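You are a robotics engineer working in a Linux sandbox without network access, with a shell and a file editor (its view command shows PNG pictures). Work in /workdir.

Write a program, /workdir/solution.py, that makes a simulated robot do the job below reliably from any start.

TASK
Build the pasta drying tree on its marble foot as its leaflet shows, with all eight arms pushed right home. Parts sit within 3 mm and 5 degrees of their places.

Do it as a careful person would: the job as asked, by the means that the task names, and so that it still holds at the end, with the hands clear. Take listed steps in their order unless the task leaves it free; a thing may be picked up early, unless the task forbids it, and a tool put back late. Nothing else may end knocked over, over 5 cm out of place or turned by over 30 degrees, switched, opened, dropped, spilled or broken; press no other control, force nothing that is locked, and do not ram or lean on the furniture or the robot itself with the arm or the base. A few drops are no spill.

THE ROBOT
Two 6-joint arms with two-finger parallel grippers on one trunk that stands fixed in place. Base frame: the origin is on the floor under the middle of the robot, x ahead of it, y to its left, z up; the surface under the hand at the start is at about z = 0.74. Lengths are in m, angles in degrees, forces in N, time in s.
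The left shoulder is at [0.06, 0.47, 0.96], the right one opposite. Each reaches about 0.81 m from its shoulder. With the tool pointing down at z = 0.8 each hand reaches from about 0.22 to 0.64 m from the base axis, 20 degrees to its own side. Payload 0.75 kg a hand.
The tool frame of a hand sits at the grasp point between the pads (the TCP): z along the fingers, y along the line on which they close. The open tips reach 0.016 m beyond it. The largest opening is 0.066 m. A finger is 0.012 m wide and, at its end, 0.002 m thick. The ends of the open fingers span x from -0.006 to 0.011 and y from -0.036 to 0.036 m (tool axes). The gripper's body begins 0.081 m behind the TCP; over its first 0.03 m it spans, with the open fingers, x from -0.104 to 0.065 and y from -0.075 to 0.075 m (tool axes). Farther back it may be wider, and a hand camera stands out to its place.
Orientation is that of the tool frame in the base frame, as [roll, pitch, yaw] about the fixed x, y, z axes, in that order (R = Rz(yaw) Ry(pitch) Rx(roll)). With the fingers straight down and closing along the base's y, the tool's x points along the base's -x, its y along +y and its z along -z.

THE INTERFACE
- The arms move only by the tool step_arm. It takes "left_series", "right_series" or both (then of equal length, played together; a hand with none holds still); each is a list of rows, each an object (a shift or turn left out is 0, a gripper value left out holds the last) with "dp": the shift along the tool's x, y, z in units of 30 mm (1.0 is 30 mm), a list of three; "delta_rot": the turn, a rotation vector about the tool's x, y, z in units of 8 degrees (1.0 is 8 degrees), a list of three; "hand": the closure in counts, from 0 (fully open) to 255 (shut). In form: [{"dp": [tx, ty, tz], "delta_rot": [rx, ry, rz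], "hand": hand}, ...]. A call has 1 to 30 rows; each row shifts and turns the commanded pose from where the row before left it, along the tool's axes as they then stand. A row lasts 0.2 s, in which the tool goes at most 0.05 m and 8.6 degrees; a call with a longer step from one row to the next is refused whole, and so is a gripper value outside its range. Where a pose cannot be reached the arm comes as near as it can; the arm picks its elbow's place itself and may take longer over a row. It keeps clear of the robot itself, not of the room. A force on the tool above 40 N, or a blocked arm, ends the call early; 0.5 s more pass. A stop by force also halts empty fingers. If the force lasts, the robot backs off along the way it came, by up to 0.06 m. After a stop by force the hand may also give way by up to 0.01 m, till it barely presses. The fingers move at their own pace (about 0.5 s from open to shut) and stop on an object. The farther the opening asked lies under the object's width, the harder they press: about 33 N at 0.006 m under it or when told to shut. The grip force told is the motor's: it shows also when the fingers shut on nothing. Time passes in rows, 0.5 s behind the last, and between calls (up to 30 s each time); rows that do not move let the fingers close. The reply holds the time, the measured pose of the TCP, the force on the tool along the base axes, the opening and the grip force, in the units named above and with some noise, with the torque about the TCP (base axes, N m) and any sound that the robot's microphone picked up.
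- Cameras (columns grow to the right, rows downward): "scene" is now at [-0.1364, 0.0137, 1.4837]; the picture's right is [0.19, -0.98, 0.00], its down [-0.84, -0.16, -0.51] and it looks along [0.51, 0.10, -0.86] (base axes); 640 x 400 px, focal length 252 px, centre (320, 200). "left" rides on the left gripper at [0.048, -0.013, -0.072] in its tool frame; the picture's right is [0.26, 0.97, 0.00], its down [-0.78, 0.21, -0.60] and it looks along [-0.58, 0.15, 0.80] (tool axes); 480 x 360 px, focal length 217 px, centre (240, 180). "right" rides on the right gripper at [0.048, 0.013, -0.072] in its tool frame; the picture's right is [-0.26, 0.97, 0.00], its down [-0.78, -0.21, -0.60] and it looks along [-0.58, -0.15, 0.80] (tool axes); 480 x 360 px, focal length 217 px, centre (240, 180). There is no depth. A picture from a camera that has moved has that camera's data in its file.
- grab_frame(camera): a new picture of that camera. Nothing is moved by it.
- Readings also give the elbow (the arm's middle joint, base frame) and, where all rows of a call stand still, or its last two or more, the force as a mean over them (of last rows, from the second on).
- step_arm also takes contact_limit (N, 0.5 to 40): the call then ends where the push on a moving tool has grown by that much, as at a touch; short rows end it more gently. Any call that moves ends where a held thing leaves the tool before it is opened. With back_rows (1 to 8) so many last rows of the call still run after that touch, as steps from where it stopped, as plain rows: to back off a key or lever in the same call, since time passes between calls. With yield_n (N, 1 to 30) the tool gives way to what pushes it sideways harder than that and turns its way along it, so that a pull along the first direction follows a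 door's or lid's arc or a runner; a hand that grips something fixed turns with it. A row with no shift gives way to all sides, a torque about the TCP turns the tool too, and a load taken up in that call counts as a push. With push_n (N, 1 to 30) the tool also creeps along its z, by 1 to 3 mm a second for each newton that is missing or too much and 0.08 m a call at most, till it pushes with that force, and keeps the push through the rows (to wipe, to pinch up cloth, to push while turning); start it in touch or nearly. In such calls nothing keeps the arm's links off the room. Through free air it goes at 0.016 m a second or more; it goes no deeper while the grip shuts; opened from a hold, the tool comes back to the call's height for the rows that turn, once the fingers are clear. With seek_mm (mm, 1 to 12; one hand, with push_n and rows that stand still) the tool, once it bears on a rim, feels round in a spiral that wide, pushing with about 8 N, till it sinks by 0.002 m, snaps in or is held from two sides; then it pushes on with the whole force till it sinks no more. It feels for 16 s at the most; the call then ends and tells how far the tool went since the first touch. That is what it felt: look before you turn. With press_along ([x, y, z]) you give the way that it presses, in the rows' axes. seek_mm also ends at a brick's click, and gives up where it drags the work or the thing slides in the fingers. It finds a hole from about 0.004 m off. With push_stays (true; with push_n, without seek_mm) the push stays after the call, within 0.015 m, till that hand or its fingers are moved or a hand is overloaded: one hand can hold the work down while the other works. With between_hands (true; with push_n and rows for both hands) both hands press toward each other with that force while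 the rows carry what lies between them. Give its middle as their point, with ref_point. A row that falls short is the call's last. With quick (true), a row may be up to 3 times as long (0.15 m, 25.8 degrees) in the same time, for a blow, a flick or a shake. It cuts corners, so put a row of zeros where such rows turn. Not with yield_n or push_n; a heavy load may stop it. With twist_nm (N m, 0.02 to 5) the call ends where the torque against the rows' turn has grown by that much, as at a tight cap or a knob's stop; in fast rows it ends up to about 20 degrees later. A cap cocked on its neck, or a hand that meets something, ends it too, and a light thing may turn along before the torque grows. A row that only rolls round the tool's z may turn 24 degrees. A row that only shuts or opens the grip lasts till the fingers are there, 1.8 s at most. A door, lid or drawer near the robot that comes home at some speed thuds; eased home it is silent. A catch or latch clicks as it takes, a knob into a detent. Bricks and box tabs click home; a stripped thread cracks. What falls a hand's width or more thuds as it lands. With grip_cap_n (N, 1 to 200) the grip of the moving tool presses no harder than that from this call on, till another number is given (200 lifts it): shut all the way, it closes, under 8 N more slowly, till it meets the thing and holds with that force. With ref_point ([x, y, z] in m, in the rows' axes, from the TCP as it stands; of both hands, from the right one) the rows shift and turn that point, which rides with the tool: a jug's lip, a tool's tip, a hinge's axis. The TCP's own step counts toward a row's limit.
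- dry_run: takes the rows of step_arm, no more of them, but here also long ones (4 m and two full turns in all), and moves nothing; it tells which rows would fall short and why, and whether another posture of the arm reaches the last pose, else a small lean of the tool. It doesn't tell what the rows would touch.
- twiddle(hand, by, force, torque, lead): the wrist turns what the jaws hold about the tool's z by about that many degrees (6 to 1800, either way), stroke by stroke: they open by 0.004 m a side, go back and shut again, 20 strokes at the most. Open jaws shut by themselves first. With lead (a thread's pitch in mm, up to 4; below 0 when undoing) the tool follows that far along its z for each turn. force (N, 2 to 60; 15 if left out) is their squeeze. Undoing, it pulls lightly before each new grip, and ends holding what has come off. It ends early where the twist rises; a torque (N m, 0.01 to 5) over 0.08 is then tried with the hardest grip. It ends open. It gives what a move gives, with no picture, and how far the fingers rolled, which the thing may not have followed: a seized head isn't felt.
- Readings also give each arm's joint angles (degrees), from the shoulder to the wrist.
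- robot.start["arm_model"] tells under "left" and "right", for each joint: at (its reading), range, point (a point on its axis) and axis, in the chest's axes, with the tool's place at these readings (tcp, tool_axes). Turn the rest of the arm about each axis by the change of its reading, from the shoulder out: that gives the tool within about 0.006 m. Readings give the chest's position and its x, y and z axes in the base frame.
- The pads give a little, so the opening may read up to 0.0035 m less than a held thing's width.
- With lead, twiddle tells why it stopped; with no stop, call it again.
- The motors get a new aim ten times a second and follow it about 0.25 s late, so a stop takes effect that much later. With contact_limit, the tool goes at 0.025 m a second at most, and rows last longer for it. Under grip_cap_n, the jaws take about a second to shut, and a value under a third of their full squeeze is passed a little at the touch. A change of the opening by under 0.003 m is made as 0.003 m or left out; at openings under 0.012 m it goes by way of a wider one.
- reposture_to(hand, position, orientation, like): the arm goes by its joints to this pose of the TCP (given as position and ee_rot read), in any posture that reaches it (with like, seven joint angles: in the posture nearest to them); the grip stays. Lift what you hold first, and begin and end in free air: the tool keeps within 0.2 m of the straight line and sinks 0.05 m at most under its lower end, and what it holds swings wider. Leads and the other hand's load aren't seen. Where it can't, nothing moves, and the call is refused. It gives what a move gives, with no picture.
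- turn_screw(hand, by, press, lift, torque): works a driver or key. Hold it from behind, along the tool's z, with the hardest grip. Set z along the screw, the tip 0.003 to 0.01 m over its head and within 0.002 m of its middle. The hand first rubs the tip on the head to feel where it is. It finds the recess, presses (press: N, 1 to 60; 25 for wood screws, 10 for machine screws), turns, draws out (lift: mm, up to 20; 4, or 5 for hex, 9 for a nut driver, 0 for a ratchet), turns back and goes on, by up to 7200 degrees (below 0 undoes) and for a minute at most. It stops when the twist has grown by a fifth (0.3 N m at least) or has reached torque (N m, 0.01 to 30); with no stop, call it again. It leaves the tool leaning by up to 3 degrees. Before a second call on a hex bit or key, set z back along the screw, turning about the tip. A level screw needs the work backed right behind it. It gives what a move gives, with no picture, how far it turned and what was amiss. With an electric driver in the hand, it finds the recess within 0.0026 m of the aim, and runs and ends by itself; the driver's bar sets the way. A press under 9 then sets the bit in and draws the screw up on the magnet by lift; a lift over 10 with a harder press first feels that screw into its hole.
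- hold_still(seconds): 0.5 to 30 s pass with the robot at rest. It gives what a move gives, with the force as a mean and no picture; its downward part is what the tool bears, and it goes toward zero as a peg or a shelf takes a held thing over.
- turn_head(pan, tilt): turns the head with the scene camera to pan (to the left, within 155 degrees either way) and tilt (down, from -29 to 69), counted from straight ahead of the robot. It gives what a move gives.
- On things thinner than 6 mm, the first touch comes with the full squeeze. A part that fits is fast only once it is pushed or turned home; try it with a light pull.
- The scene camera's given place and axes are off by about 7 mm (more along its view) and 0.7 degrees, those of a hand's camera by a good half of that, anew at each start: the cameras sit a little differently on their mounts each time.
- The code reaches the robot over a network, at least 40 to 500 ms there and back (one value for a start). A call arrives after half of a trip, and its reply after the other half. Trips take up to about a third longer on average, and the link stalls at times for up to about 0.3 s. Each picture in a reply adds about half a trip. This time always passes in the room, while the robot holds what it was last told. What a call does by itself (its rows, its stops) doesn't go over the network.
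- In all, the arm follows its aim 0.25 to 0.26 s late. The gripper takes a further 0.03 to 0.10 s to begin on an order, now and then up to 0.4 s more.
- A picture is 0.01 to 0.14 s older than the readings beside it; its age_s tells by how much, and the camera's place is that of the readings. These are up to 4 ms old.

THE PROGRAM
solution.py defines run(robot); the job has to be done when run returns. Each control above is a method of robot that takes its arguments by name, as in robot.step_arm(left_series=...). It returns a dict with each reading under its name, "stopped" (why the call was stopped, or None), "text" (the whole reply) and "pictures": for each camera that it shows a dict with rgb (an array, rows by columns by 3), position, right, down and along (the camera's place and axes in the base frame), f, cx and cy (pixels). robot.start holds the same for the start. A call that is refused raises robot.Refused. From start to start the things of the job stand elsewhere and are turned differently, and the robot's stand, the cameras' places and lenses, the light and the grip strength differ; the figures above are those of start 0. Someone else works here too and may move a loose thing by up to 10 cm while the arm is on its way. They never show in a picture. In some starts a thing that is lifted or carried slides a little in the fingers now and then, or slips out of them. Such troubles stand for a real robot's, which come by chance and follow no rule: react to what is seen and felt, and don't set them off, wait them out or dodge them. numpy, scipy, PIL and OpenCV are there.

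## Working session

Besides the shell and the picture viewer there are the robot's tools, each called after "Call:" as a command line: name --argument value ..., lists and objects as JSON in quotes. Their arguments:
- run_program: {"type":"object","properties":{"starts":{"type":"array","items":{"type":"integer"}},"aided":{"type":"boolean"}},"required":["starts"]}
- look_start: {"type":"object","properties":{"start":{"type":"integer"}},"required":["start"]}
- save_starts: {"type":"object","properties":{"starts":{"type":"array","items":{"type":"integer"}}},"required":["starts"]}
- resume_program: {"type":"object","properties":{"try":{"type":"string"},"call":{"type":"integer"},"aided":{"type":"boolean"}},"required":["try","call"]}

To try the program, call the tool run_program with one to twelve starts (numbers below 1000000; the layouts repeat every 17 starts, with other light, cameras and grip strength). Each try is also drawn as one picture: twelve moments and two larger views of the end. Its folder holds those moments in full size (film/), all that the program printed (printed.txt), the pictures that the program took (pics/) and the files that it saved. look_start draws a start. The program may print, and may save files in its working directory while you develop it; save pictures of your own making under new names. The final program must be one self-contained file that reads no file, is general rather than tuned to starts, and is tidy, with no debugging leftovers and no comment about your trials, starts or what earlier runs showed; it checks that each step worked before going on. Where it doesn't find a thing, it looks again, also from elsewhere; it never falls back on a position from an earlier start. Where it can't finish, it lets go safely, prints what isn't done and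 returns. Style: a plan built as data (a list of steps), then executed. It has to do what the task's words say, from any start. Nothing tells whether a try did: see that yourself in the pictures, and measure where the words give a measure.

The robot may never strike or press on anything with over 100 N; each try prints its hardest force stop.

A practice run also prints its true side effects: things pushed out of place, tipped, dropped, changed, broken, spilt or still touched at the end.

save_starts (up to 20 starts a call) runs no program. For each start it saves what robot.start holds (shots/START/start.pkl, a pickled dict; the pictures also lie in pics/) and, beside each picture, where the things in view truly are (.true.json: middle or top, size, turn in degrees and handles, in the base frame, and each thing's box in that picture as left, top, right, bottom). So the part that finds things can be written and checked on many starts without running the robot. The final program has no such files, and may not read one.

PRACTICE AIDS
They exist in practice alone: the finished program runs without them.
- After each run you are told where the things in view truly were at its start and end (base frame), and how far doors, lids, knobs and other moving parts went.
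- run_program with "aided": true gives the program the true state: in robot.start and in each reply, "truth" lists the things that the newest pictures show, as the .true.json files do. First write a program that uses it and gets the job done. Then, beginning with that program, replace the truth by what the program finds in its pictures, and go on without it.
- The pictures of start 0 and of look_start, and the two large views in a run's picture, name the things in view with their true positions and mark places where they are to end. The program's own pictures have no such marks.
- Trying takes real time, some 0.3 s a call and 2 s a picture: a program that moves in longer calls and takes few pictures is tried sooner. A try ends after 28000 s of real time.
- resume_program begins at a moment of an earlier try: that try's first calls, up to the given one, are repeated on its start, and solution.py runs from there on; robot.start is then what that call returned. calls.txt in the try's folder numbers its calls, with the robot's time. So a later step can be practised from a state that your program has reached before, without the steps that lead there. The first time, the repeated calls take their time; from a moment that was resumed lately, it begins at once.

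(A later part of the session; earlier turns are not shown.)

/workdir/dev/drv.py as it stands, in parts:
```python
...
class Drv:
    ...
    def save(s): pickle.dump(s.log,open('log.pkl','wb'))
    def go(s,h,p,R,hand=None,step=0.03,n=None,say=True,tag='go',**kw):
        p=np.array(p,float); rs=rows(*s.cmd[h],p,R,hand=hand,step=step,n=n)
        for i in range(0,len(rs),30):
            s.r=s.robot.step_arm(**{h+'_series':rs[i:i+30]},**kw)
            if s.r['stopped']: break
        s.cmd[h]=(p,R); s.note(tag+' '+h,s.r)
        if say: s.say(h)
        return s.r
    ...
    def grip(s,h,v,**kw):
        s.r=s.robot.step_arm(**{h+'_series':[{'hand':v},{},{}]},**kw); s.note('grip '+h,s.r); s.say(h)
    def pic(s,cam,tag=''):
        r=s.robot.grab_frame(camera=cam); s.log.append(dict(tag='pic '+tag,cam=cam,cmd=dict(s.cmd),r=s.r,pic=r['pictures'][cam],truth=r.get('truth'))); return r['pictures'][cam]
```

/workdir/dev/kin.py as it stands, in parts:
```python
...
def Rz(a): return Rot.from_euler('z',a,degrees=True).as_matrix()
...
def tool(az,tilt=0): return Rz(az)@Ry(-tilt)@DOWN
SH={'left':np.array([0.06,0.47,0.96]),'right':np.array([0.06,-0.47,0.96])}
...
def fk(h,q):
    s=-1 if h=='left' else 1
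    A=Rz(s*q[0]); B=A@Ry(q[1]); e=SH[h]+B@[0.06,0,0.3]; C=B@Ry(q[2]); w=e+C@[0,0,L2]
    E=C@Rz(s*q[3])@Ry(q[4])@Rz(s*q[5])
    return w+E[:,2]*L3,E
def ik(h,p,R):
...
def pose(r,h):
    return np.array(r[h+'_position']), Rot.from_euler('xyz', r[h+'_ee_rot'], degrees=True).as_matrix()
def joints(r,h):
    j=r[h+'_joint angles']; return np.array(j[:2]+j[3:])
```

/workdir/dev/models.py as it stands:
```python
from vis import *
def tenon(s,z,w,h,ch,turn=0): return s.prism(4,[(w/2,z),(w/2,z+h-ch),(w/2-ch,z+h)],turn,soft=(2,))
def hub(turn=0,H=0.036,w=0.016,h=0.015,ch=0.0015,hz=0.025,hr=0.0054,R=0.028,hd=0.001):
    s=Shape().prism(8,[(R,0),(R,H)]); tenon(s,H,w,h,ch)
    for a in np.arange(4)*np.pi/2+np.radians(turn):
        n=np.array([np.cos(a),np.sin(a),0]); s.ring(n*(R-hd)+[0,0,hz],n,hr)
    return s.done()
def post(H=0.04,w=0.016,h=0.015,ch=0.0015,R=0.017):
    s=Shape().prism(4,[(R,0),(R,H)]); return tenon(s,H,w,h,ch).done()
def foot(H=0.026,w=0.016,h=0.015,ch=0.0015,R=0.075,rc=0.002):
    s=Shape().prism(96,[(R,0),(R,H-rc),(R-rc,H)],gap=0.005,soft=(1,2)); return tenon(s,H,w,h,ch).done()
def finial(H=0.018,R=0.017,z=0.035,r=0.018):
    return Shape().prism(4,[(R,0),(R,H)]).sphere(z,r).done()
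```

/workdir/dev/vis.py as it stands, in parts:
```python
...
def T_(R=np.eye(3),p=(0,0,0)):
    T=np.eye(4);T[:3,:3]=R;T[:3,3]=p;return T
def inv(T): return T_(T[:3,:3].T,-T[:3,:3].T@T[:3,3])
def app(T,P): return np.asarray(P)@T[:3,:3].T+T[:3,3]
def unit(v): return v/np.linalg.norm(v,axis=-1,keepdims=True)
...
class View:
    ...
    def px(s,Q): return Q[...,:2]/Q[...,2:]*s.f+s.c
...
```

View /tmp/a.png

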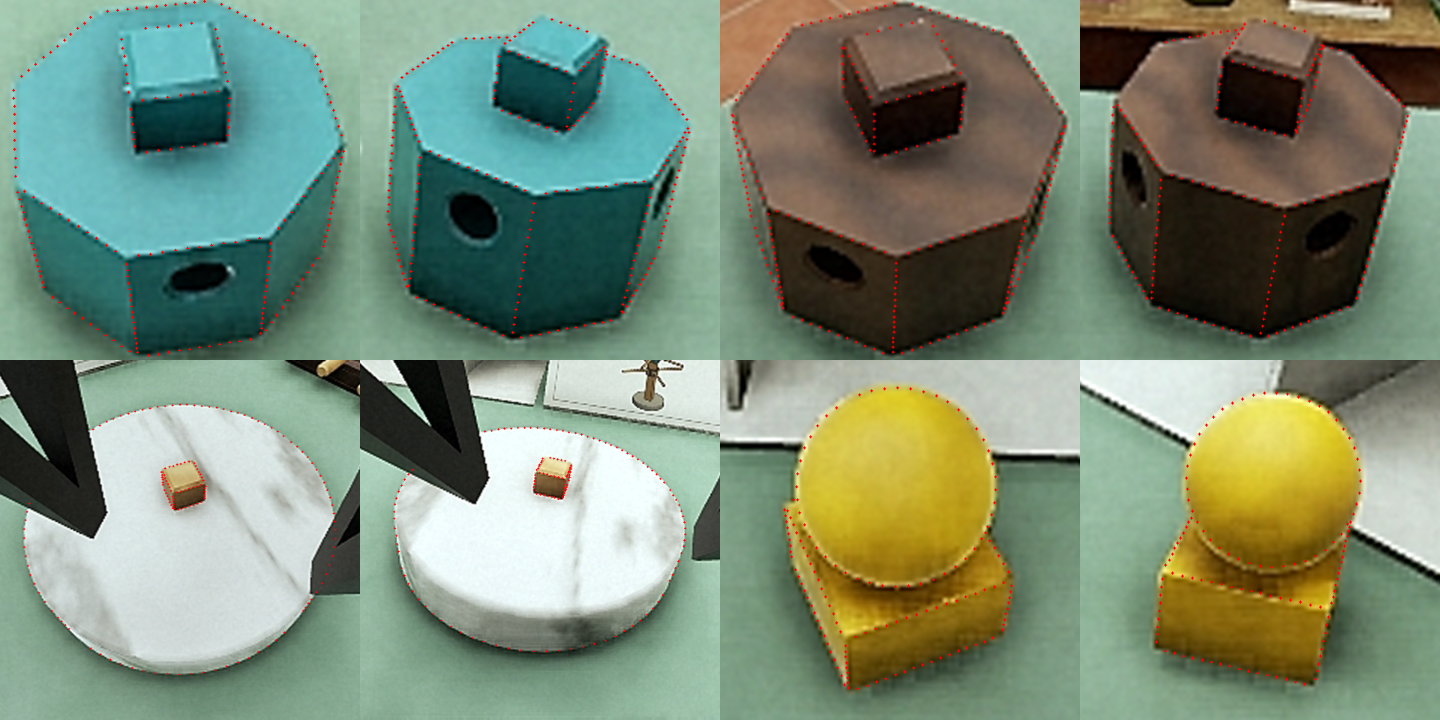

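```bash
cd /workdir; cat > /tmp/c.py <<'E'
import sys; sys.path.insert(0,'dev')
from kin import *; from dims import *
import pickle
from scipy.optimize import least_squares
np.set_printoptions(precision=2,suppress=True,linewidth=200)
res=pickle.load(open('/tmp/res.pkl','rb'))
L=pickle.load(open('runs/004_start0/log.pkl','rb'))
truth={t['name']:t for t in L[0]['r']['truth']}
M={'teal hub':hub(),'dark hub':hub(45),'short spacer':post(),'tall column':post(0.13),'marble foot':foot(H=0.023),'ball finial':finial(0.0205,0.0172,0.0365)}
E=[e for e in L if e['tag'][4:] in M]
obs=[]
for (n,v,T),e in zip(res,E):
    T,q,inf=fit(v,M[n],T); Tt=T_(*pose(e['r'],'left')[::-1]); X=inv(Tt)@v.T
    t=truth[n]; W=v.T@T; yaw=np.degrees(np.arctan2(W[1,0],W[0,0])); yaw=t['yaw']+90*round((yaw-t['yaw'])/90)
    obs.append((n,ik('left',*pose(e['r'],'left')),X,T,T_(Rz(yaw),t['centre'][:2]+[0.743 if 'foot' in n else 0.74]),ik('left',*pose(e['r'],'left'))-ik('left',*e['cmd']['left'])))
print(obs[0][2]); print(np.std([o[2][:3,3] for o in obs],0)*1000)
X=obs[0][2]
def f(x,show=False):
    r=[]
    for n,q,X,T,W,mc in obs:
        p,R=fk('left',q+x[:6]); C=T_(R,p)@X@T_(Rot.from_rotvec(x[9:12],degrees=True).as_matrix(),x[6:9]/1000)@T
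        e=np.r_[(C[:3,3]-W[:3,3])*1000,Rot.from_matrix(C[:3,:3]@W[:3,:3].T).as_rotvec(degrees=True)]
        if show: print(n[:8],e,q.round(0),np.sign(mc-[0,0.4,0,0.3,0.2,0]))
        r.append(e*[1,1,1,2,2,2])
    return np.r_[np.ravel(r),x[:6]/3,x[6:9]/3,x[9:]/0.4]
s=least_squares(f,np.zeros(12)); print(s.x); f(s.x,True)
E
python3 /tmp/c.py
```

```text
[[ 0.26 -0.78 -0.58  0.05]
 [ 0.97  0.21  0.15 -0.01]
 [-0.   -0.6   0.8  -0.07]
 [ 0.    0.    0.    1.  ]]
[0.6  1.15 0.46]
[ 1.07 -0.95  1.69  0.46 -3.73  1.7  -1.29  5.59 -3.71 -0.38  0.34  0.27]
teal hub [1.52 5.63 1.52 0.88 0.56 0.05] [ 41.  21. 111.   1.  48.   1.] [-1. -1. -1.  1.  1.  1.]
teal hub [ 0.04  4.43 -0.27  0.67  0.74  0.18] [ 26.  16. 127.  44.  28. -86.] [ 1.  1. -1. -1. -1.  1.]
teal hub [-0.46  6.38 -0.65  0.34  0.53 -0.33] [ 56.  16. 125. -42.  29.  86.] [-1. -1.  1. -1. -1. -1.]
short sp [0.33 0.78 2.21 0.7  0.32 0.44] [ 26.  19. 113.   1.  47.   1.] [ 1. -1. -1.  1.  1. -1.]
short sp [-0.57 -0.69  0.62  0.06  0.63  0.64] [ 10.  15. 129.  46.  27. -90.] [ 1.  1. -1.  1. -1. -1.]
short sp [-1.46  1.35  0.58 -0.01  0.03 -0.28] [ 41.  15. 126. -43.  28.  88.] [-1. -1.  1.  1. -1. -1.]
dark hub [ 0.88 -3.62  2.88  0.09  0.54 -0.05] [ 12.  19. 113.   1.  47.  41.] [ 1. -1. -1.  1.  1. -1.]
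dark hub [ 0.22 -3.33  1.53 -0.05  0.1  -0.47] [ 26.  16. 123. -40.  36.  99.] [ 1. -1. -1.  1.  1. -1.]
dark hub [ 2.34 -4.45  3.17  0.29  0.07 -0.42] [ 25.  25. 106. -24.  53. 110.] [ 1. -1. -1.  1. -1. -1.]
ball fin [ 4.54 -3.65  0.4   0.97 -1.98  0.09] [16. 33. 90.  1. 58.  1.] [ 1. -1.  1.  1.  1.  1.]
ball fin [ 4.72 -7.25 -2.39  0.47  1.39 -0.62] [  3.  27. 108.  35.  33. -74.] [ 1.  1. -1.  1. -1. -1.]
ball fin [ 3.82 -1.82 -2.54  0.52 -0.16 -0.15] [ 27.  27. 105. -32.  35.  72.] [-1. -1.  1.  1. -1. -1.]
marble f [ 2.47  3.16  1.33  0.8  -0.21  0.35] [51. 44. 68.  0. 68.  1.] [-1. -1.  1.  1. -1.  1.]
marble f [ 0.89  4.26 -0.59  0.83  0.62  0.29] [ 41.  37.  91.  28.  40. -64.] [ 1.  1. -1. -1.  1.  1.]
marble f [-0.83  4.55 -0.25  0.43  0.08  0.46] [ 61.  36.  87. -27.  41.  64.] [-1. -1.  1.  1. -1. -1.]
tall col [ 1.38 -2.11 -2.37  0.08  0.35 -0.36] [  8. -17. 133.   1.  64.   7.] [ 1. -1. -1.  1.  1. -1.]
tall col [ 2.04 -0.27 -2.71  0.31 -0.01 -1.72] [ 28. -18. 137. -22.  58.  89.] [-1. -1.  1.  1. -1. -1.]
tall col [ 1.19 -5.7  -3.58 -0.35  0.69  0.02] [-12. -22. 141.  23.  53. -74.] [-1. -1.  1.  1. -1. -1.]
```

```bash
cd /workdir; cat > /tmp/c.py <<'E'
import sys; sys.path.insert(0,'dev')
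from kin import *; from dims import *
import pickle
from scipy.optimize import least_squares
np.set_printoptions(precision=2,suppress=True,linewidth=200)
res=pickle.load(open('/tmp/res.pkl','rb'))
L=pickle.load(open('runs/004_start0/log.pkl','rb'))
truth={t['name']:t for t in L[0]['r']['truth']}
M={'teal hub':hub(),'dark hub':hub(45),'short spacer':post(),'tall column':post(0.13),'marble foot':foot(H=0.023),'ball finial':finial(0.0205,0.0172,0.0365)}
E=[e for e in L if e['tag'][4:] in M]
Xs={}
for h in SH:
    A=[]
    for s in range(17):
        d=pickle.load(open(f'shots/{s}/start.pkl','rb')); A.append(inv(T_(*pose(d,h)[::-1]))@View(d['pictures'][h]).T)
    A=np.array(A); print(h,A[:,:3,3].mean(0)*1000,A[:,:3,3].std(0)*1000); Rm=Rot.from_matrix(A[:,:3,:3]).mean(); print(Rm.as_matrix().T.round(4).tolist(),(Rm.inv()*Rot.from_matrix(A[:,:3,:3])).as_rotvec(degrees=True).std(0)); Xs[h]=T_(Rm.as_matrix(),A[:,:3,3].mean(0))
X=Xs['left']
obs=[]
for (n,v,T),e in zip(res,E):
    T,q,inf=fit(v,M[n],T); Tt=v.T@inv(X); q=ik('left',Tt[:3,3],Tt[:3,:3])
    t=truth[n]; W=v.T@T; yaw=np.degrees(np.arctan2(W[1,0],W[0,0])); yaw=t['yaw']+90*round((yaw-t['yaw'])/90)
    if 'fin' not in n: obs.append((n,q,X,T,T_(Rz(yaw),t['centre'][:2]+[0.743 if 'foot' in n else 0.74]),np.sign(ik('left',*pose(e['r'],'left'))-ik('left',*e['cmd']['left'])-[0,0.4,0,0.3,0.2,0])))
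def f(x,use,show=False):
    r=[]
    for n,q,X,T,W,mc in obs:
        p,R=fk('left',q+x[:6]+x[15:21]*(q-[30,20,110,0,45,0])/57+x[21:27]*mc); C=T_(R,p+x[12:15]/1000)@X@T_(Rot.from_rotvec(x[9:12],degrees=True).as_matrix(),x[6:9]/1000)@T
        e=np.r_[(C[:3,3]-W[:3,3])*1000,Rot.from_matrix(C[:3,:3]@W[:3,:3].T).as_rotvec(degrees=True)]
        if show: print(n[:8],e,q.round(0),mc)
        r.append(e*[1,1,1,2,2,2])
    return np.r_[np.ravel(r),x[:6]/3,x[6:9]/3,x[9:12]/0.4,x[12:15]/(5*use[0]+1e-3),x[15:21]/(2*use[1]+1e-3),x[21:27]/(1*use[2]+1e-3)]
for use in [(0,0,0),(1,0,0),(0,1,0),(0,0,1),(1,1,1)]:
    s=least_squares(f,np.zeros(27),args=(use,)); print(use,s.cost,s.x[:6],s.x[6:12],s.x[12:15],s.x[15:21],s.x[21:])
f(s.x,use,True)
E
python3 /tmp/c.py
```

```text
left [ 47.6  -12.89 -72.36] [1.08 1.09 0.2 ]
[[0.2559, 0.9667, -0.0001], [-0.7756, 0.2053, -0.5969], [-0.577, 0.1528, 0.8023]] [0.04 0.05 0.05]
right [ 48.82  12.64 -72.97] [0.7  0.91 0.13]
[[-0.256, 0.9667, -0.0005], [-0.7756, -0.2056, -0.5968], [-0.577, -0.1524, 0.8024]] [0.06 0.05 0.05]
(0, 0, 0) 163.96134898518198 [ 1.32 -0.91  1.6   0.32 -3.68  1.94] [-0.89  6.14 -2.47 -0.33  0.41  0.28] [-0.  0.  0.] [ 0.  0.  0. -0.  0.  0.] [-0. -0. -0. -0.  0. -0.]
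(1, 0, 0) 25.427542969895292 [-0.02 -0.04 -0.56  0.57 -3.19  0.57] [-1.95  4.69  0.29 -0.05  0.29  0.24] [-16.38  -0.23  -1.19] [ 0. -0.  0. -0. -0.  0.] [-0. -0. -0. -0. -0. -0.]
(0, 1, 0) 77.42993165286559 [ 0.93 -1.54  1.46  0.63 -2.93  1.33] [-1.66  2.61  0.3  -0.49  0.26  0.19] [-0. -0.  0.] [ 1.26  1.7   0.96 -0.98  1.18  0.09] [ 0. -0. -0. -0.  0.  0.]
(0, 0, 1) 124.53224872138426 [ 1.27 -0.82  1.25  0.6  -3.42  1.57] [-0.68  5.32 -3.05 -0.32  0.39  0.26] [-0.  0.  0.] [ 0.  0.  0. -0.  0.  0.] [-0.19 -0.14 -0.22 -0.36 -0.16 -0.43]
(1, 1, 1) 18.568375304456847 [-0.08  0.07 -0.41  0.71 -3.19  0.41] [-1.66  3.3   0.14 -0.22  0.2   0.17] [-13.97  -1.15   1.4 ] [ 0.53 -0.15  0.04 -0.08 -0.01  0.2 ] [ 0.03 -0.04 -0.08 -0.09 -0.14  0.04]
teal hub [ 0.31  1.35 -0.42  0.38  0.36 -0.04] [ 41.  21. 111.   0.  48.   1.] [-1. -1. -1.  1.  1.  1.]
teal hub [ 0.01  0.29 -0.36  0.26  0.11 -0.2 ] [ 26.  17. 127.  44.  28. -87.] [ 1.  1. -1. -1. -1.  1.]
teal hub [-0.11  0.51 -0.91  0.15  0.12  0.17] [ 55.  16. 125. -42.  29.  86.] [-1. -1.  1. -1. -1. -1.]
short sp [-0.22  0.19  0.26  0.27 -0.01  0.36] [ 26.  19. 113.   1.  47.   1.] [ 1. -1. -1.  1.  1. -1.]
short sp [-0.03 -0.03  0.47 -0.07 -0.16  0.17] [ 10.  15. 129.  47.  27. -90.] [ 1.  1. -1.  1. -1. -1.]
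short sp [ 0.43  0.12  0.57 -0.01 -0.49  0.22] [ 41.  15. 126. -43.  28.  88.] [-1. -1.  1.  1. -1. -1.]
dark hub [ 0.31  0.29  0.7  -0.31 -0.04  0.14] [ 12.  20. 113.   1.  47.  41.] [ 1. -1. -1.  1.  1. -1.]
dark hub [ 0.29 -0.32  0.3  -0.15 -0.34  0.01] [ 26.  17. 123. -40.  36.  99.] [ 1. -1. -1.  1.  1. -1.]
dark hub [-0.21  0.32  0.78  0.15 -0.18  0.1 ] [ 25.  26. 105. -24.  53. 110.] [ 1. -1. -1.  1. -1. -1.]
marble f [-0.11 -0.2  -0.02  0.26 -0.27  0.11] [51. 45. 67.  0. 68.  1.] [-1. -1.  1.  1. -1.  1.]
marble f [ 0.53 -0.56 -0.27  0.27 -0.15 -0.07] [ 41.  37.  90.  28.  40. -64.] [ 1.  1. -1. -1.  1.  1.]
marble f [-0.8  -0.72 -0.47  0.22 -0.25  0.62] [ 61.  36.  87. -27.  42.  64.] [-1. -1.  1.  1. -1. -1.]
tall col [-0.27 -1.15 -0.62 -0.25 -0.01 -0.29] [  8. -17. 133.   1.  63.   7.] [ 1. -1. -1.  1.  1. -1.]
tall col [ 0.17 -0.08 -0.08  0.16 -0.21 -1.25] [ 27. -18. 136. -22.  58.  89.] [-1. -1.  1.  1. -1. -1.]
tall col [ 0.27  0.05  0.01 -0.1   0.1  -0.13] [-12. -22. 141.  23.  53. -75.] [-1. -1.  1.  1. -1. -1.]
```

```bash
cd /workdir; cat > solution.py <<'E'
import sys; sys.path.insert(0,'/workdir/dev')
from drv import *
def run(robot):
    d=Drv(robot); d.say=lambda h:None
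    rng=np.random.default_rng(0)
    things={t['name']:np.array(t['centre']) for t in robot.start['truth']}
    F=things['marble foot']
    for h in SH:
        p,R=d.cmd[h]; d.go(h,[p[0],p[1],1.05],R)
    home={'left':([0.25,0.5,1.1],tool(0)),'right':([0.25,-0.5,1.1],tool(0))}
    for h in SH: d.go(h,*home[h])
    d.pic('scene','survey')
    for h in SH:
        s=1 if h=='left' else -1
        d.go(h,[0.36,0.2*s,1.05],tool(-45*s,20))
        n=0
        while n<14:
            c=F if (h=='right' or n%2) else things[rng.choice(['teal hub','dark hub','short spacer'])]
            az0=np.degrees(np.arctan2(c[1]-0.47*s,c[0]-0.06)); az=az0+rng.uniform(-50,50); tilt=rng.uniform(-10,45)
            R=tool(az,tilt); camdir=R@unit(np.array([-0.5,0.15*s,0.85])) if 0 else R@np.array([-0.45,0.15*s,0.88])
            z=rng.uniform(0.93,1.03); X=R@np.array([0.048,-0.013*s,-0.072])
            cam=c-camdir*(c[2]-z-X[2])/camdir[2]; p=cam-X
            q=ik(h,p,R)
            if q is None or q[2]<25 or q[2]>140 or q[4]<15 or p[0]>0.48 or p[0]<0.2 or abs(q[3])>80 or np.linalg.norm(cam-c)>0.42: 
                n+=0.002; continue
            d.go(h,p,R); d.pic(h,'cal'); n=int(n)+1
        if 1:
            d.go(h,[0.36,0.2*s,1.05],tool(-45*s,20))
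            if abs(F[0]-0.437)<0.001:
                d.go(h,[0.4,0.2*s,1.05],tool(-60*s,50))
                for v in (0,60,120,180,220,255,0):
                    d.grip(h,v); d.pic(h,'finger')
        d.go(h,*home[h])
    d.save()
E
```

```text
(no output)
```

Call:
run_program --starts '[1,2,3,6]' --aided true

```text
start 1: the program ran to its end; ended at 79 s after 67 calls; force stops 2, the hardest at 40 N; side effects: none; picture: runs/005_start1/film.png
truly, at the start (base frame, m): marble foot middle [0.497, -0.041, 0.76], turned -116.0 degrees; tall column middle [0.452, 0.168, 0.812], turned 16.0 degrees; dark hub middle [0.373, 0.223, 0.765], turned 135.0 degrees; short spacer middle [0.511, 0.271, 0.767], turned -82.0 degrees; teal hub middle [0.346, -0.082, 0.765], turned 19.0 degrees; ball finial middle [0.452, 0.345, 0.766], turned 19.0 degrees; drying arm middle [0.364, -0.307, 0.761], turned 0.0 degrees; drying arm middle [0.398, -0.302, 0.761], turned 0.0 degrees; drying arm middle [0.433, -0.297, 0.761], turned 0.0 degrees; drying arm middle [0.468, -0.291, 0.761], turned 0.0 degrees; drying arm middle [0.502, -0.286, 0.761], turned 0.0 degrees; drying arm middle [0.537, -0.281, 0.761], turned 0.0 degrees; drying arm middle [0.571, -0.276, 0.761], turned 0.0 degrees; drying arm middle [0.606, -0.271, 0.761], turned 0.0 degrees; arm rest middle [0.485, -0.289, 0.75], turned -82.0 degrees
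truly, at the end (base frame, m): marble foot middle [0.497, -0.041, 0.76], turned -116.0 degrees; tall column middle [0.452, 0.168, 0.812], turned 16.0 degrees; dark hub middle [0.373, 0.223, 0.765], turned 135.0 degrees; short spacer middle [0.511, 0.271, 0.767], turned -82.0 degrees; teal hub middle [0.346, -0.082, 0.765], turned 19.0 degrees; ball finial middle [0.452, 0.345, 0.766], turned 19.0 degrees; drying arm middle [0.364, -0.307, 0.761], turned 0.0 degrees; drying arm middle [0.398, -0.302, 0.761], turned 0.0 degrees; drying arm middle [0.433, -0.297, 0.761], turned 0.0 degrees; drying arm middle [0.468, -0.291, 0.761], turned 0.0 degrees; drying arm middle [0.502, -0.286, 0.761], turned 0.0 degrees; drying arm middle [0.537, -0.281, 0.761], turned 0.0 degrees; drying arm middle [0.571, -0.276, 0.761], turned 0.0 degrees; drying arm middle [0.606, -0.271, 0.761], turned 0.0 degrees; arm rest middle [0.485, -0.289, 0.75], turned -82.0 degrees

start 2: the program ran to its end; ended at 131 s after 97 calls; force stops 0; side effects: none; picture: runs/005_start2/film.png
truly, at the start (base frame, m): marble foot middle [0.437, 0.084, 0.76], turned -116.0 degrees; tall column middle [0.584, 0.178, 0.812], turned -52.0 degrees; dark hub middle [0.422, 0.321, 0.765], turned 42.0 degrees; short spacer middle [0.498, 0.39, 0.767], turned -93.0 degrees; teal hub middle [0.546, 0.29, 0.765], turned 43.0 degrees; ball finial middle [0.4, 0.226, 0.766], turned 70.0 degrees; drying arm middle [0.352, -0.114, 0.761], turned 0.0 degrees; drying arm middle [0.386, -0.123, 0.761], turned 0.0 degrees; drying arm middle [0.419, -0.133, 0.761], turned 0.0 degrees; drying arm middle [0.453, -0.142, 0.761], turned 0.0 degrees; drying arm middle [0.487, -0.152, 0.761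], turned 0.0 degrees; drying arm middle [0.521, -0.161, 0.761], turned 0.0 degrees; drying arm middle [0.554, -0.171, 0.761], turned 0.0 degrees; drying arm middle [0.588, -0.18, 0.761], turned 0.0 degrees; arm rest middle [0.47, -0.147, 0.75], turned -106.0 degrees
truly, at the end (base frame, m): marble foot middle [0.437, 0.084, 0.76], turned -116.0 degrees; tall column middle [0.584, 0.178, 0.812], turned -52.0 degrees; dark hub middle [0.422, 0.321, 0.765], turned 42.0 degrees; short spacer middle [0.498, 0.39, 0.767], turned -93.0 degrees; teal hub middle [0.546, 0.29, 0.765], turned 43.0 degrees; ball finial middle [0.4, 0.226, 0.766], turned 70.0 degrees; drying arm middle [0.352, -0.114, 0.761], turned 0.0 degrees; drying arm middle [0.386, -0.123, 0.761], turned 0.0 degrees; drying arm middle [0.419, -0.133, 0.761], turned 0.0 degrees; drying arm middle [0.453, -0.142, 0.761], turned 0.0 degrees; drying arm middle [0.487, -0.152, 0.761], turned 0.0 degrees; drying arm middle [0.521, -0.161, 0.761], turned 0.0 degrees; drying arm middle [0.554, -0.171, 0.761], turned 0.0 degrees; drying arm middle [0.588, -0.18, 0.761], turned 0.0 degrees

start 3: the program ran to its end; ended at 87 s after 67 calls; force stops 0; side effects: none; picture: runs/005_start3/film.png
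truly, at the start (base frame, m): marble foot middle [0.411, 0.025, 0.76], turned -116.0 degrees; tall column middle [0.372, 0.262, 0.812], turned -9.0 degrees; dark hub middle [0.263, 0.369, 0.765], turned 145.0 degrees; short spacer middle [0.33, 0.177, 0.767], turned 122.0 degrees; teal hub middle [0.461, 0.332, 0.765], turned 152.0 degrees; ball finial middle [0.22, 0.211, 0.766], turned 97.0 degrees; drying arm middle [0.237, -0.288, 0.761], turned 0.0 degrees; drying arm middle [0.27, -0.275, 0.761], turned 0.0 degrees; drying arm middle [0.302, -0.263, 0.761], turned 0.0 degrees; drying arm middle [0.335, -0.25, 0.761], turned 0.0 degrees; drying arm middle [0.368, -0.238, 0.761], turned 0.0 degrees; drying arm middle [0.4, -0.225, 0.761], turned 0.0 degrees; drying arm middle [0.433, -0.213, 0.761], turned 0.0 degrees; drying arm middle [0.466, -0.2, 0.761], turned 0.0 degrees; arm rest middle [0.351, -0.244, 0.75], turned -69.0 degrees; leaflet middle [0.638, -0.175, 0.873], turned -92.0 degrees
truly, at the end (base frame, m): marble foot middle [0.411, 0.025, 0.76], turned -116.0 degrees; tall column middle [0.372, 0.262, 0.812], turned -9.0 degrees; dark hub middle [0.263, 0.369, 0.765], turned 145.0 degrees; short spacer middle [0.33, 0.177, 0.767], turned 122.0 degrees; teal hub middle [0.461, 0.332, 0.765], turned 152.0 degrees; ball finial middle [0.22, 0.211, 0.766], turned 97.0 degrees; drying arm middle [0.237, -0.288, 0.761], turned 0.0 degrees; drying arm middle [0.27, -0.275, 0.761], turned 0.0 degrees; drying arm middle [0.302, -0.263, 0.761], turned 0.0 degrees; drying arm middle [0.335, -0.25, 0.761], turned 0.0 degrees; drying arm middle [0.368, -0.238, 0.761], turned 0.0 degrees; drying arm middle [0.4, -0.225, 0.761], turned 0.0 degrees;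 drying arm middle [0.433, -0.213, 0.761], turned 0.0 degrees; drying arm middle [0.466, -0.2, 0.761], turned 0.0 degrees; arm rest middle [0.351, -0.244, 0.75], turned -69.0 degrees

start 6: the program ran to its end; ended at 91 s after 67 calls; force stops 0; side effects: none; picture: runs/005_start6/film.png
truly, at the start (base frame, m): marble foot middle [0.385, 0.021, 0.76], turned -90.0 degrees; tall column middle [0.459, 0.196, 0.812], turned -146.0 degrees; dark hub middle [0.533, -0.007, 0.765], turned 164.0 degrees; short spacer middle [0.436, 0.314, 0.767], turned 58.0 degrees; teal hub middle [0.53, 0.114, 0.765], turned -104.0 degrees; ball finial middle [0.543, 0.317, 0.766], turned 117.0 degrees; drying arm middle [0.284, -0.232, 0.761], turned 0.0 degrees; drying arm middle [0.319, -0.234, 0.761], turned 0.0 degrees; drying arm middle [0.354, -0.236, 0.761], turned 0.0 degrees; drying arm middle [0.389, -0.237, 0.761], turned 0.0 degrees; drying arm middle [0.424, -0.239, 0.761], turned 0.0 degrees; drying arm middle [0.459, -0.24, 0.761], turned 0.0 degrees; drying arm middle [0.494, -0.242, 0.761], turned 0.0 degrees; drying arm middle [0.529, -0.243, 0.761], turned 0.0 degrees; arm rest middle [0.406, -0.238, 0.75], turned -93.0 degrees; leaflet middle [0.694, -0.177, 0.873], turned -89.0 degrees
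truly, at the end (base frame, m): marble foot middle [0.385, 0.021, 0.76], turned -90.0 degrees; tall column middle [0.459, 0.196, 0.812], turned -146.0 degrees; dark hub middle [0.533, -0.007, 0.765], turned 164.0 degrees; short spacer middle [0.436, 0.314, 0.767], turned 58.0 degrees; teal hub middle [0.53, 0.114, 0.765], turned -104.0 degrees; ball finial middle [0.543, 0.317, 0.766], turned 117.0 degrees; drying arm middle [0.284, -0.232, 0.761], turned 0.0 degrees; drying arm middle [0.319, -0.234, 0.761], turned 0.0 degrees; drying arm middle [0.354, -0.236, 0.761], turned 0.0 degrees; drying arm middle [0.389, -0.237, 0.761], turned 0.0 degrees; drying arm middle [0.424, -0.239, 0.761], turned 0.0 degrees; drying arm middle [0.459, -0.24, 0.761], turned 0.0 degrees; drying arm middle [0.494, -0.242, 0.761], turned 0.0 degrees; drying arm middle [0.529, -0.243, 0.761], turned 0.0 degrees
```

```bash
cd /workdir; cat > /tmp/a.py <<'E'
import sys; sys.path.insert(0,'dev')
from kin import *; from vis import *
import pickle
np.set_printoptions(precision=3,suppress=True,linewidth=200)
L=pickle.load(open('runs/005_start1/log.pkl','rb'))
for i,e in enumerate(L):
    if e['tag'].startswith('go') and e['r']['stopped']:
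        h=e['tag'].split()[-1]; print(i,h,e['r']['t'],e['r']['stopped'],e['cmd'][h][0],pose(e['r'],h)[0],joints(e['r'],h),ik(h,*e['cmd'][h]),e['r'][h+'_ft_force'], joints(L[i-1]['r'],h))
L=pickle.load(open('runs/005_start2/log.pkl','rb'))
F=[e for e in L if e['tag']=='pic finger']
print([(e['cam'],e['r'][e['cam']+'_grip_width'],e['r'][e['cam']+'_grip_force']) for e in F])
ims=[(255*(e['pic']['rgb'][::-1,::-1,::-1]/255.)**0.45).astype(np.uint8) for e in F]
cv2.imwrite('/tmp/a.png',np.vstack([np.hstack([ims[i] for i in (0,3,5)]),np.hstack([ims[i] for i in (7,10,12)])]))
E
python3 /tmp/a.py
```

```text
43 right 57.6 stopped in row 4 (right hand): the force on the tool passed its limit at 40 N (the readings are from after the stop); the commanded pose is now the measured one [ 0.428 -0.111  0.97 ] [ 0.4   -0.052  0.976] [ 50.7  45.   36.3   0.2 102.2  20.9] [ 44.427  33.718  57.56   -0.298  89.478 -21.501] [-21.9, -27.2, -10.5] [ 52.3  49.3  23.7   0.6 108.7  32.7]
63 right 74.5 stopped in row 5 (right hand): the force on the tool passed its limit at 40 N (the readings are from after the stop); the commanded pose is now the measured one [ 0.322 -0.095  1.029] [ 0.398 -0.049  0.998] [ 52.9  44.3  33.4  -4.4 103.9  12.5] [56.438 14.315 77.279 -3.218 81.178 24.079] [-20.8, -27.8, -10.6] [ 48.4  52.7  14.7  -4.1 116.  -11.4]
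[('left', 0.0659, 0.0), ('left', 0.05, 0.0), ('left', 0.035, 0.1), ('left', 0.019, 0.2), ('left', 0.0099, 0.0), ('left', 0.0, 18.3), ('left', 0.0657, 0.0), ('right', 0.0659, 0.0), ('right', 0.05, 0.1), ('right', 0.035, 0.1), ('right', 0.019, 0.1), ('right', 0.0099, 0.1), ('right', 0.0, 18.0), ('right', 0.0657, 0.0)]
```

View /tmp/a.png

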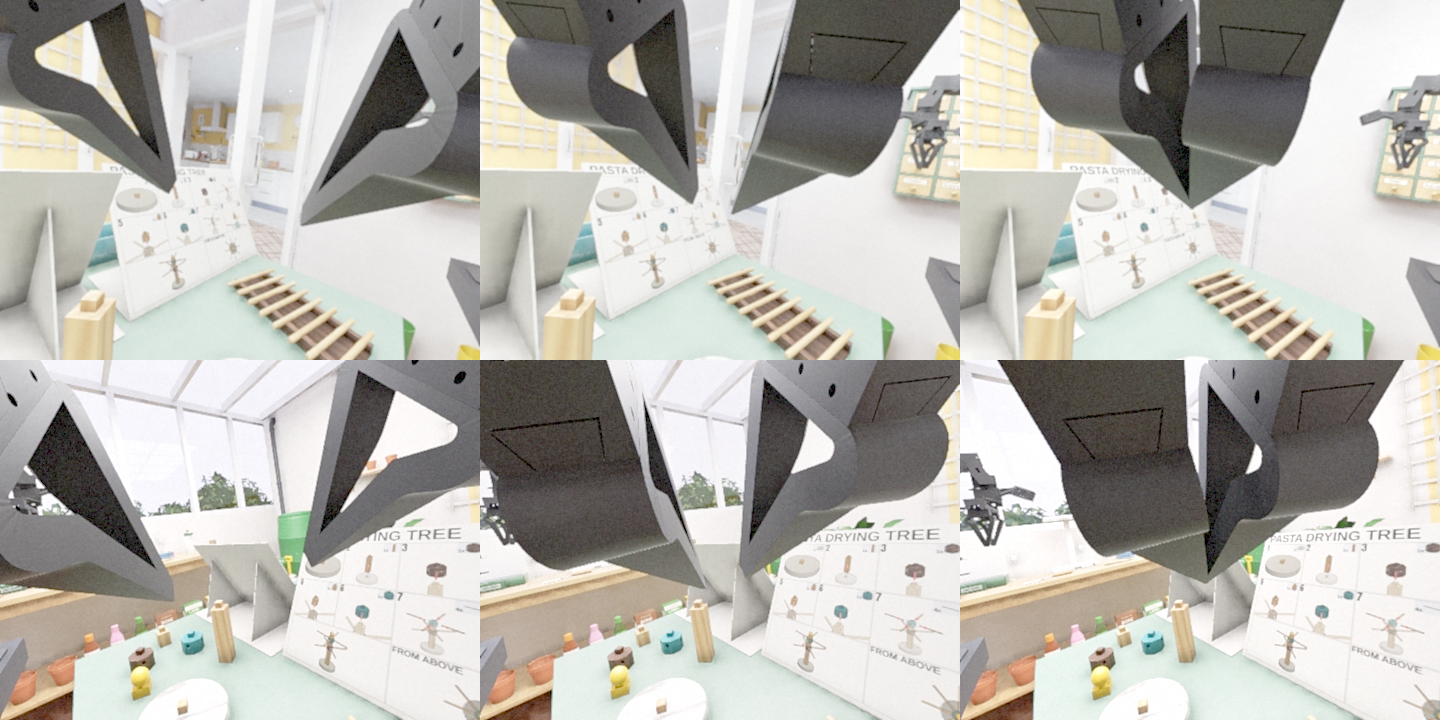

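```bash
cd /workdir; cat > /tmp/a.py <<'E'
import sys; sys.path.insert(0,'dev')
from kin import *; from vis import *
import pickle
def mount(h):
    s=1 if h=='left' else -1
    R=np.array([[0.256*s,0.9667,0],[-0.7756,0.2055*s,-0.5968],[-0.577,0.1526*s,0.8023]]).T
    return T_(Rot.from_matrix(R).as_matrix(),[0.048,-0.013*s,-0.0725])
xs=np.arange(-0.04,0.05,0.0002); zs=np.arange(-0.08,0.025,0.0002)
X,Z=np.meshgrid(xs,zs); out=[]
for h in SH:
    A=[]
    for s in range(17):
        d=pickle.load(open(f'shots/{s}/start.pkl','rb')); A.append(d['pictures'][h]['rgb'].astype(float))
    rgb=np.median(A,0); v=View(d['pictures'][h]); C=inv(mount(h))
    cv2.imwrite(f'/tmp/med_{h}.png',(255*(rgb[::-1,::-1,::-1]/255.)**0.45))
L=pickle.load(open('runs/005_start2/log.pkl','rb'))
F=[e for e in L if e['tag']=='pic finger']
for e,sg in ((F[0],1),(F[0],-1),(F[7],1)):
    h=e['cam']; v=View(e['pic']); C=inv(mount(h)); w=e['r'][h+'_grip_width']
    u=v.px(app(C,np.stack([X,0*X+sg*w/2,Z],-1))).astype(np.float32)
    im=cv2.remap((255*(v.rgb[:,:,::-1]/255.)**0.45).astype(np.uint8),u[...,0],u[...,1],cv2.INTER_LINEAR)
    im[::50,::3]=(0,0,255); im[::3,::50]=(0,0,255); im[400,:]=(255,0,0); im[:,200]=(255,0,0)
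    out.append(im)
cv2.imwrite('/tmp/a.png',np.hstack(out))
E
python3 /tmp/a.py
```

```text
[ WARN:0@0.261] global loadsave.cpp:1063 imwrite_ Unsupported depth image for selected encoder is fallbacked to CV_8U.
```

View /tmp/a.png

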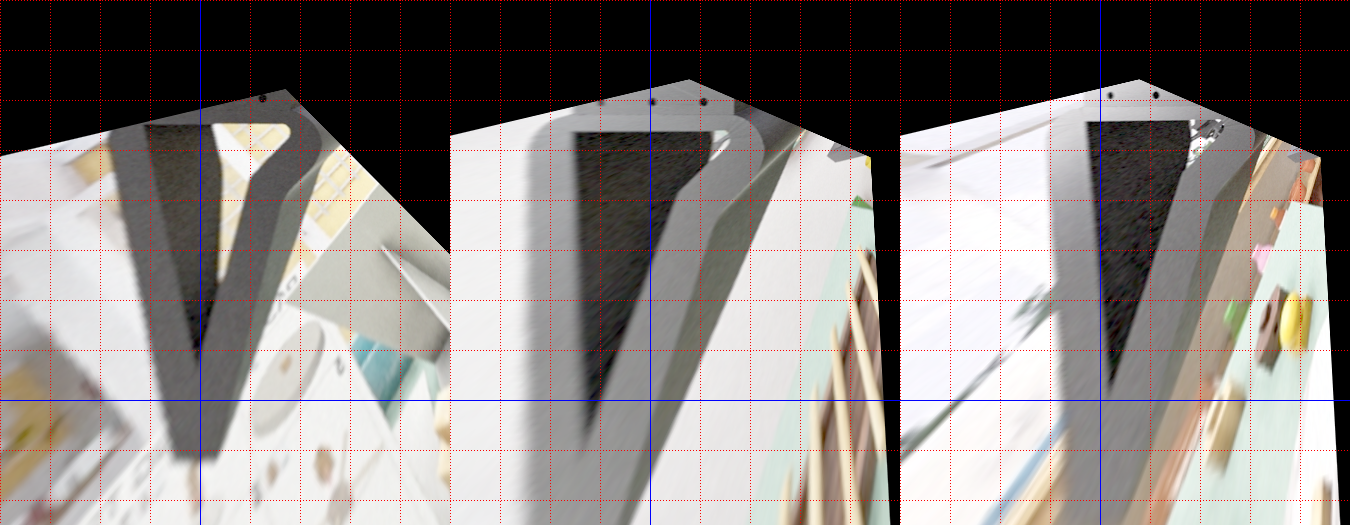

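```bash
cd /workdir; cat >> dev/models.py <<'E'
def mount(h):
    s=1 if h=='left' else -1
    R=np.array([[0.256*s,0.9667,0],[-0.7756,0.2055*s,-0.5968],[-0.577,0.1526*s,0.8023]]).T
    return T_(Rot.from_matrix(R).as_matrix(),[0.048,-0.013*s,-0.0725])
E
cat > /tmp/a.py <<'E'
import sys; sys.path.insert(0,'dev')
from kin import *; from models import *
import pickle
from scipy.optimize import least_squares
from scipy.ndimage import map_coordinates
np.set_printoptions(precision=2,suppress=True,linewidth=200)
obs=[];k=0
def sdt(rgb):
    m=(rgb.max(2)<85)&(np.ptp(rgb.astype(int),axis=2)<28); m=cv2.morphologyEx(m.astype(np.uint8),cv2.MORPH_OPEN,np.ones((3,3)))
    n,lab=cv2.connectedComponents(m); keep=set(lab[200:,0])|set(lab[200:,-1])|set(lab[-1]); keep.discard(0); m=np.isin(lab,list(keep)).astype(np.uint8)
    m=cv2.morphologyEx(m,cv2.MORPH_CLOSE,np.ones((3,3)))
    return np.where(m>0,0.5-cv2.distanceTransform(m,cv2.DIST_L2,5),cv2.distanceTransform(1-m,cv2.DIST_L2,5)-0.5)
for s in range(17):
    d=pickle.load(open(f'shots/{s}/start.pkl','rb'))
    for h in SH:
        obs.append((k,h,0.066,View(d['pictures'][h]),sdt(d['pictures'][h]['rgb'])));k+=1
L=pickle.load(open('runs/005_start2/log.pkl','rb'))
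F=[e for e in L if e['tag']=='pic finger']
for e in F[1:4]+F[8:11]:
    h=e['cam']; obs.append((4+(h=='right'),h,e['r'][h+'_grip_width'],View(e['pic']),sdt(e['pic']['rgb'])))
G0=np.array([[-5,0,15],[-18,0,-45],[5,0,15],[5,2,15],[17,25,-36.]])
def pts(G,w,sg,h):
    A,B,C,C2,E=G; t=np.linspace(0.05,0.95,12)[:,None]
    P=[C2+(E-C2)*t*0.8]
    if w>0.045 or (sg==1)==(h=='left'): P+=[A+(B-A)*t,A+(C-A)*np.array([[.25],[.5],[.75]])]
    P=np.vstack(P)/1000; return np.c_[P[:,0],sg*(P[:,1]+w/2),P[:,2]]
def cam(h,m): return T_(np.eye(3),m[:3]/1000)@mount(h)@T_(Rot.from_rotvec(m[3:],degrees=True).as_matrix())
def res1(G,m,o):
    k,h,w,v,S=o; u=v.px(app(inv(cam(h,m)),np.vstack([pts(G,w,sg,h) for sg in (1,-1)])))
    ok=(u[:,0]>2)&(u[:,0]<477)&(u[:,1]<357)
    return map_coordinates(S,u.T[::-1],order=1,mode='nearest')*ok
def f(x):
    G=x[:15].reshape(5,3); m=x[15:].reshape(-1,6)
    return np.concatenate([res1(G,m[o[0]],o) for o in obs]+[(m/[3,3,3,.3,.3,.3]).ravel()*0.5,(G-G0).ravel()/10])
x=np.r_[G0.ravel(),np.zeros(34*6)]
for fs in (10,3,1):
    s=least_squares(f,x,loss='soft_l1' if fs>2 else 'cauchy',f_scale=fs,max_nfev=15); x=s.x
    print(x[:15].reshape(5,3),np.median(abs(s.fun)))
G=x[:15].reshape(5,3); m=x[15:].reshape(-1,6); print(m.mean(0),m.std(0)); print(m[:8]); print(np.array([np.median(abs(res1(G,m[o[0]],o))) for o in obs]))
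pickle.dump((G,m),open('/tmp/fing.pkl','wb'))
ims=[]
for o in [obs[i] for i in (0,1,4,36,39,7)]:
    k,h,w,v,S=o; u=v.px(app(inv(cam(h,m[k])),np.vstack([pts(G,w,sg,h) for sg in (1,-1)]))); im=v.rgb[:,:,::-1].copy()
    for p in u: cv2.circle(im,tuple(int(a) for a in np.round(p)),1,(0,0,255),-1)
    ims.append(im[::-1,::-1][:280])
cv2.imwrite('/tmp/a.png',np.vstack([np.hstack(ims[:3]),np.hstack(ims[3:])]))
E
time python3 /tmp/a.py
```

```text
[[ -2.98  -0.12   9.8 ]
 [-11.01   0.75 -30.16]
 [  8.24   0.12  18.9 ]
 [  5.97   3.05  17.76]
 [ 20.78  14.66 -34.74]] 0.9285777807235718
[[ -2.93  -0.09   9.99]
 [-11.09   1.05 -28.46]
 [  8.03  -0.02  19.69]
 [  6.48   3.04  16.78]
 [ 17.66  18.04 -28.98]] 0.76292884349823
[[ -2.79  -0.22  10.43]
 [-12.45   1.83 -27.35]
 [  7.92  -0.02  19.49]
 [  6.83   2.56  16.1 ]
 [ 17.51  18.29 -28.83]] 0.5242920517921448
[ 0.27 -0.06  0.4  -0.28  0.16  0.02] [2.9  1.36 1.61 0.88 1.44 0.4 ]
[[-1.76  0.15 -2.18 -2.12 -0.48 -0.05]
 [-0.91  0.21  2.75  0.02  0.11  0.1 ]
 [ 1.09 -0.39 -0.23 -0.32  0.28  0.33]
 [ 2.78  1.18 -1.41 -0.19  0.63 -0.46]
 [ 6.98 -0.73 -2.89  0.86 -1.44 -0.21]
 [ 0.36  0.12 -0.86 -0.17  0.15  0.06]
 [-0.55 -0.41 -0.   -0.87  2.78 -0.18]
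 [ 0.65 -0.22  2.08  0.04  0.66  0.28]]
[0.31 0.49 0.89 0.63 0.37 1.25 0.64 0.28 1.01 0.94 0.49 0.39 0.58 0.3  1.08 0.47 0.72 0.43 0.41 1.17 0.82 0.39 0.51 0.51 0.34 0.85 0.84 0.45 0.49 0.49 0.4  0.39 0.54 0.96 0.34 0.76 0.59 0.43 0.32
 0.84]
real	1m8.076s
user	1m16.854s
sys	0m0.244s
```

View /tmp/a.png

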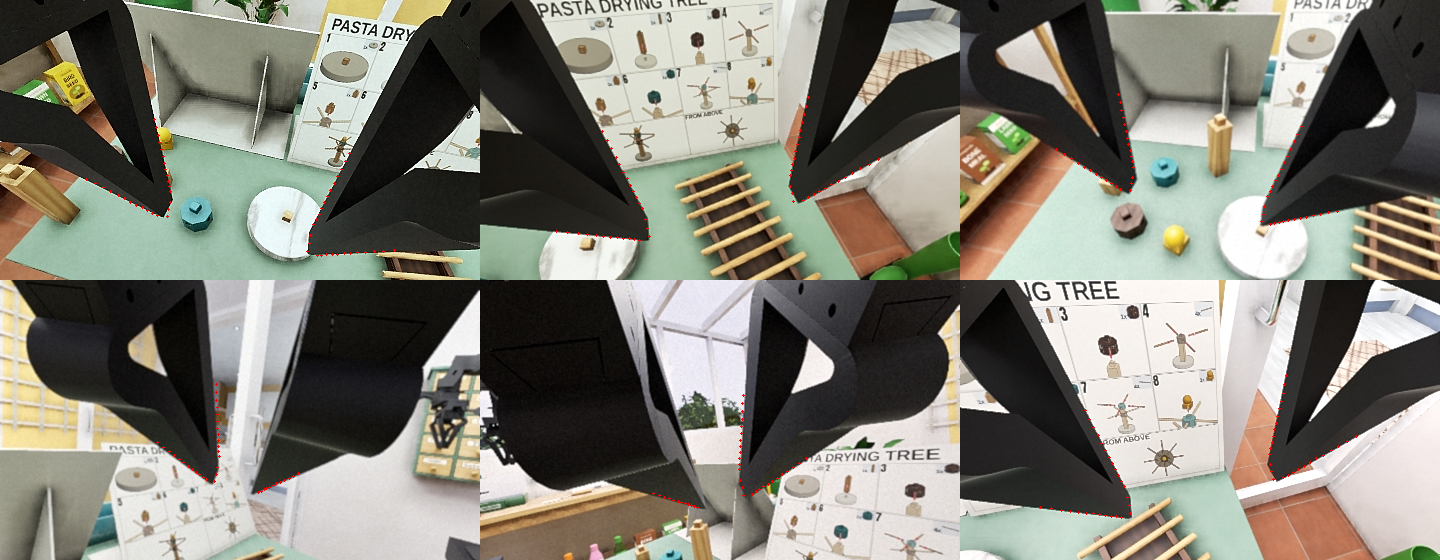

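```bash
cd /workdir; cat > /tmp/a.py <<'E'
import sys; sys.path.insert(0,'dev')
from kin import *; from models import *
import pickle
L=pickle.load(open('runs/005_start2/log.pkl','rb'))
F=[e for e in L if e['tag']=='pic finger']
ims=[]
for i in (0,2):
    im=(255*(F[i]['pic']['rgb'][::-1,::-1,::-1][:240]/255.)**0.5).astype(np.uint8)
    im=cv2.resize(im,None,fx=2.5,fy=2.5,interpolation=cv2.INTER_CUBIC)
    im[::100,::4]=(0,0,255); im[::4,::100]=(0,0,255); ims.append(im)
cv2.imwrite('/tmp/a.png',np.vstack(ims))
E
python3 /tmp/a.py
```

```text
(no output)
```

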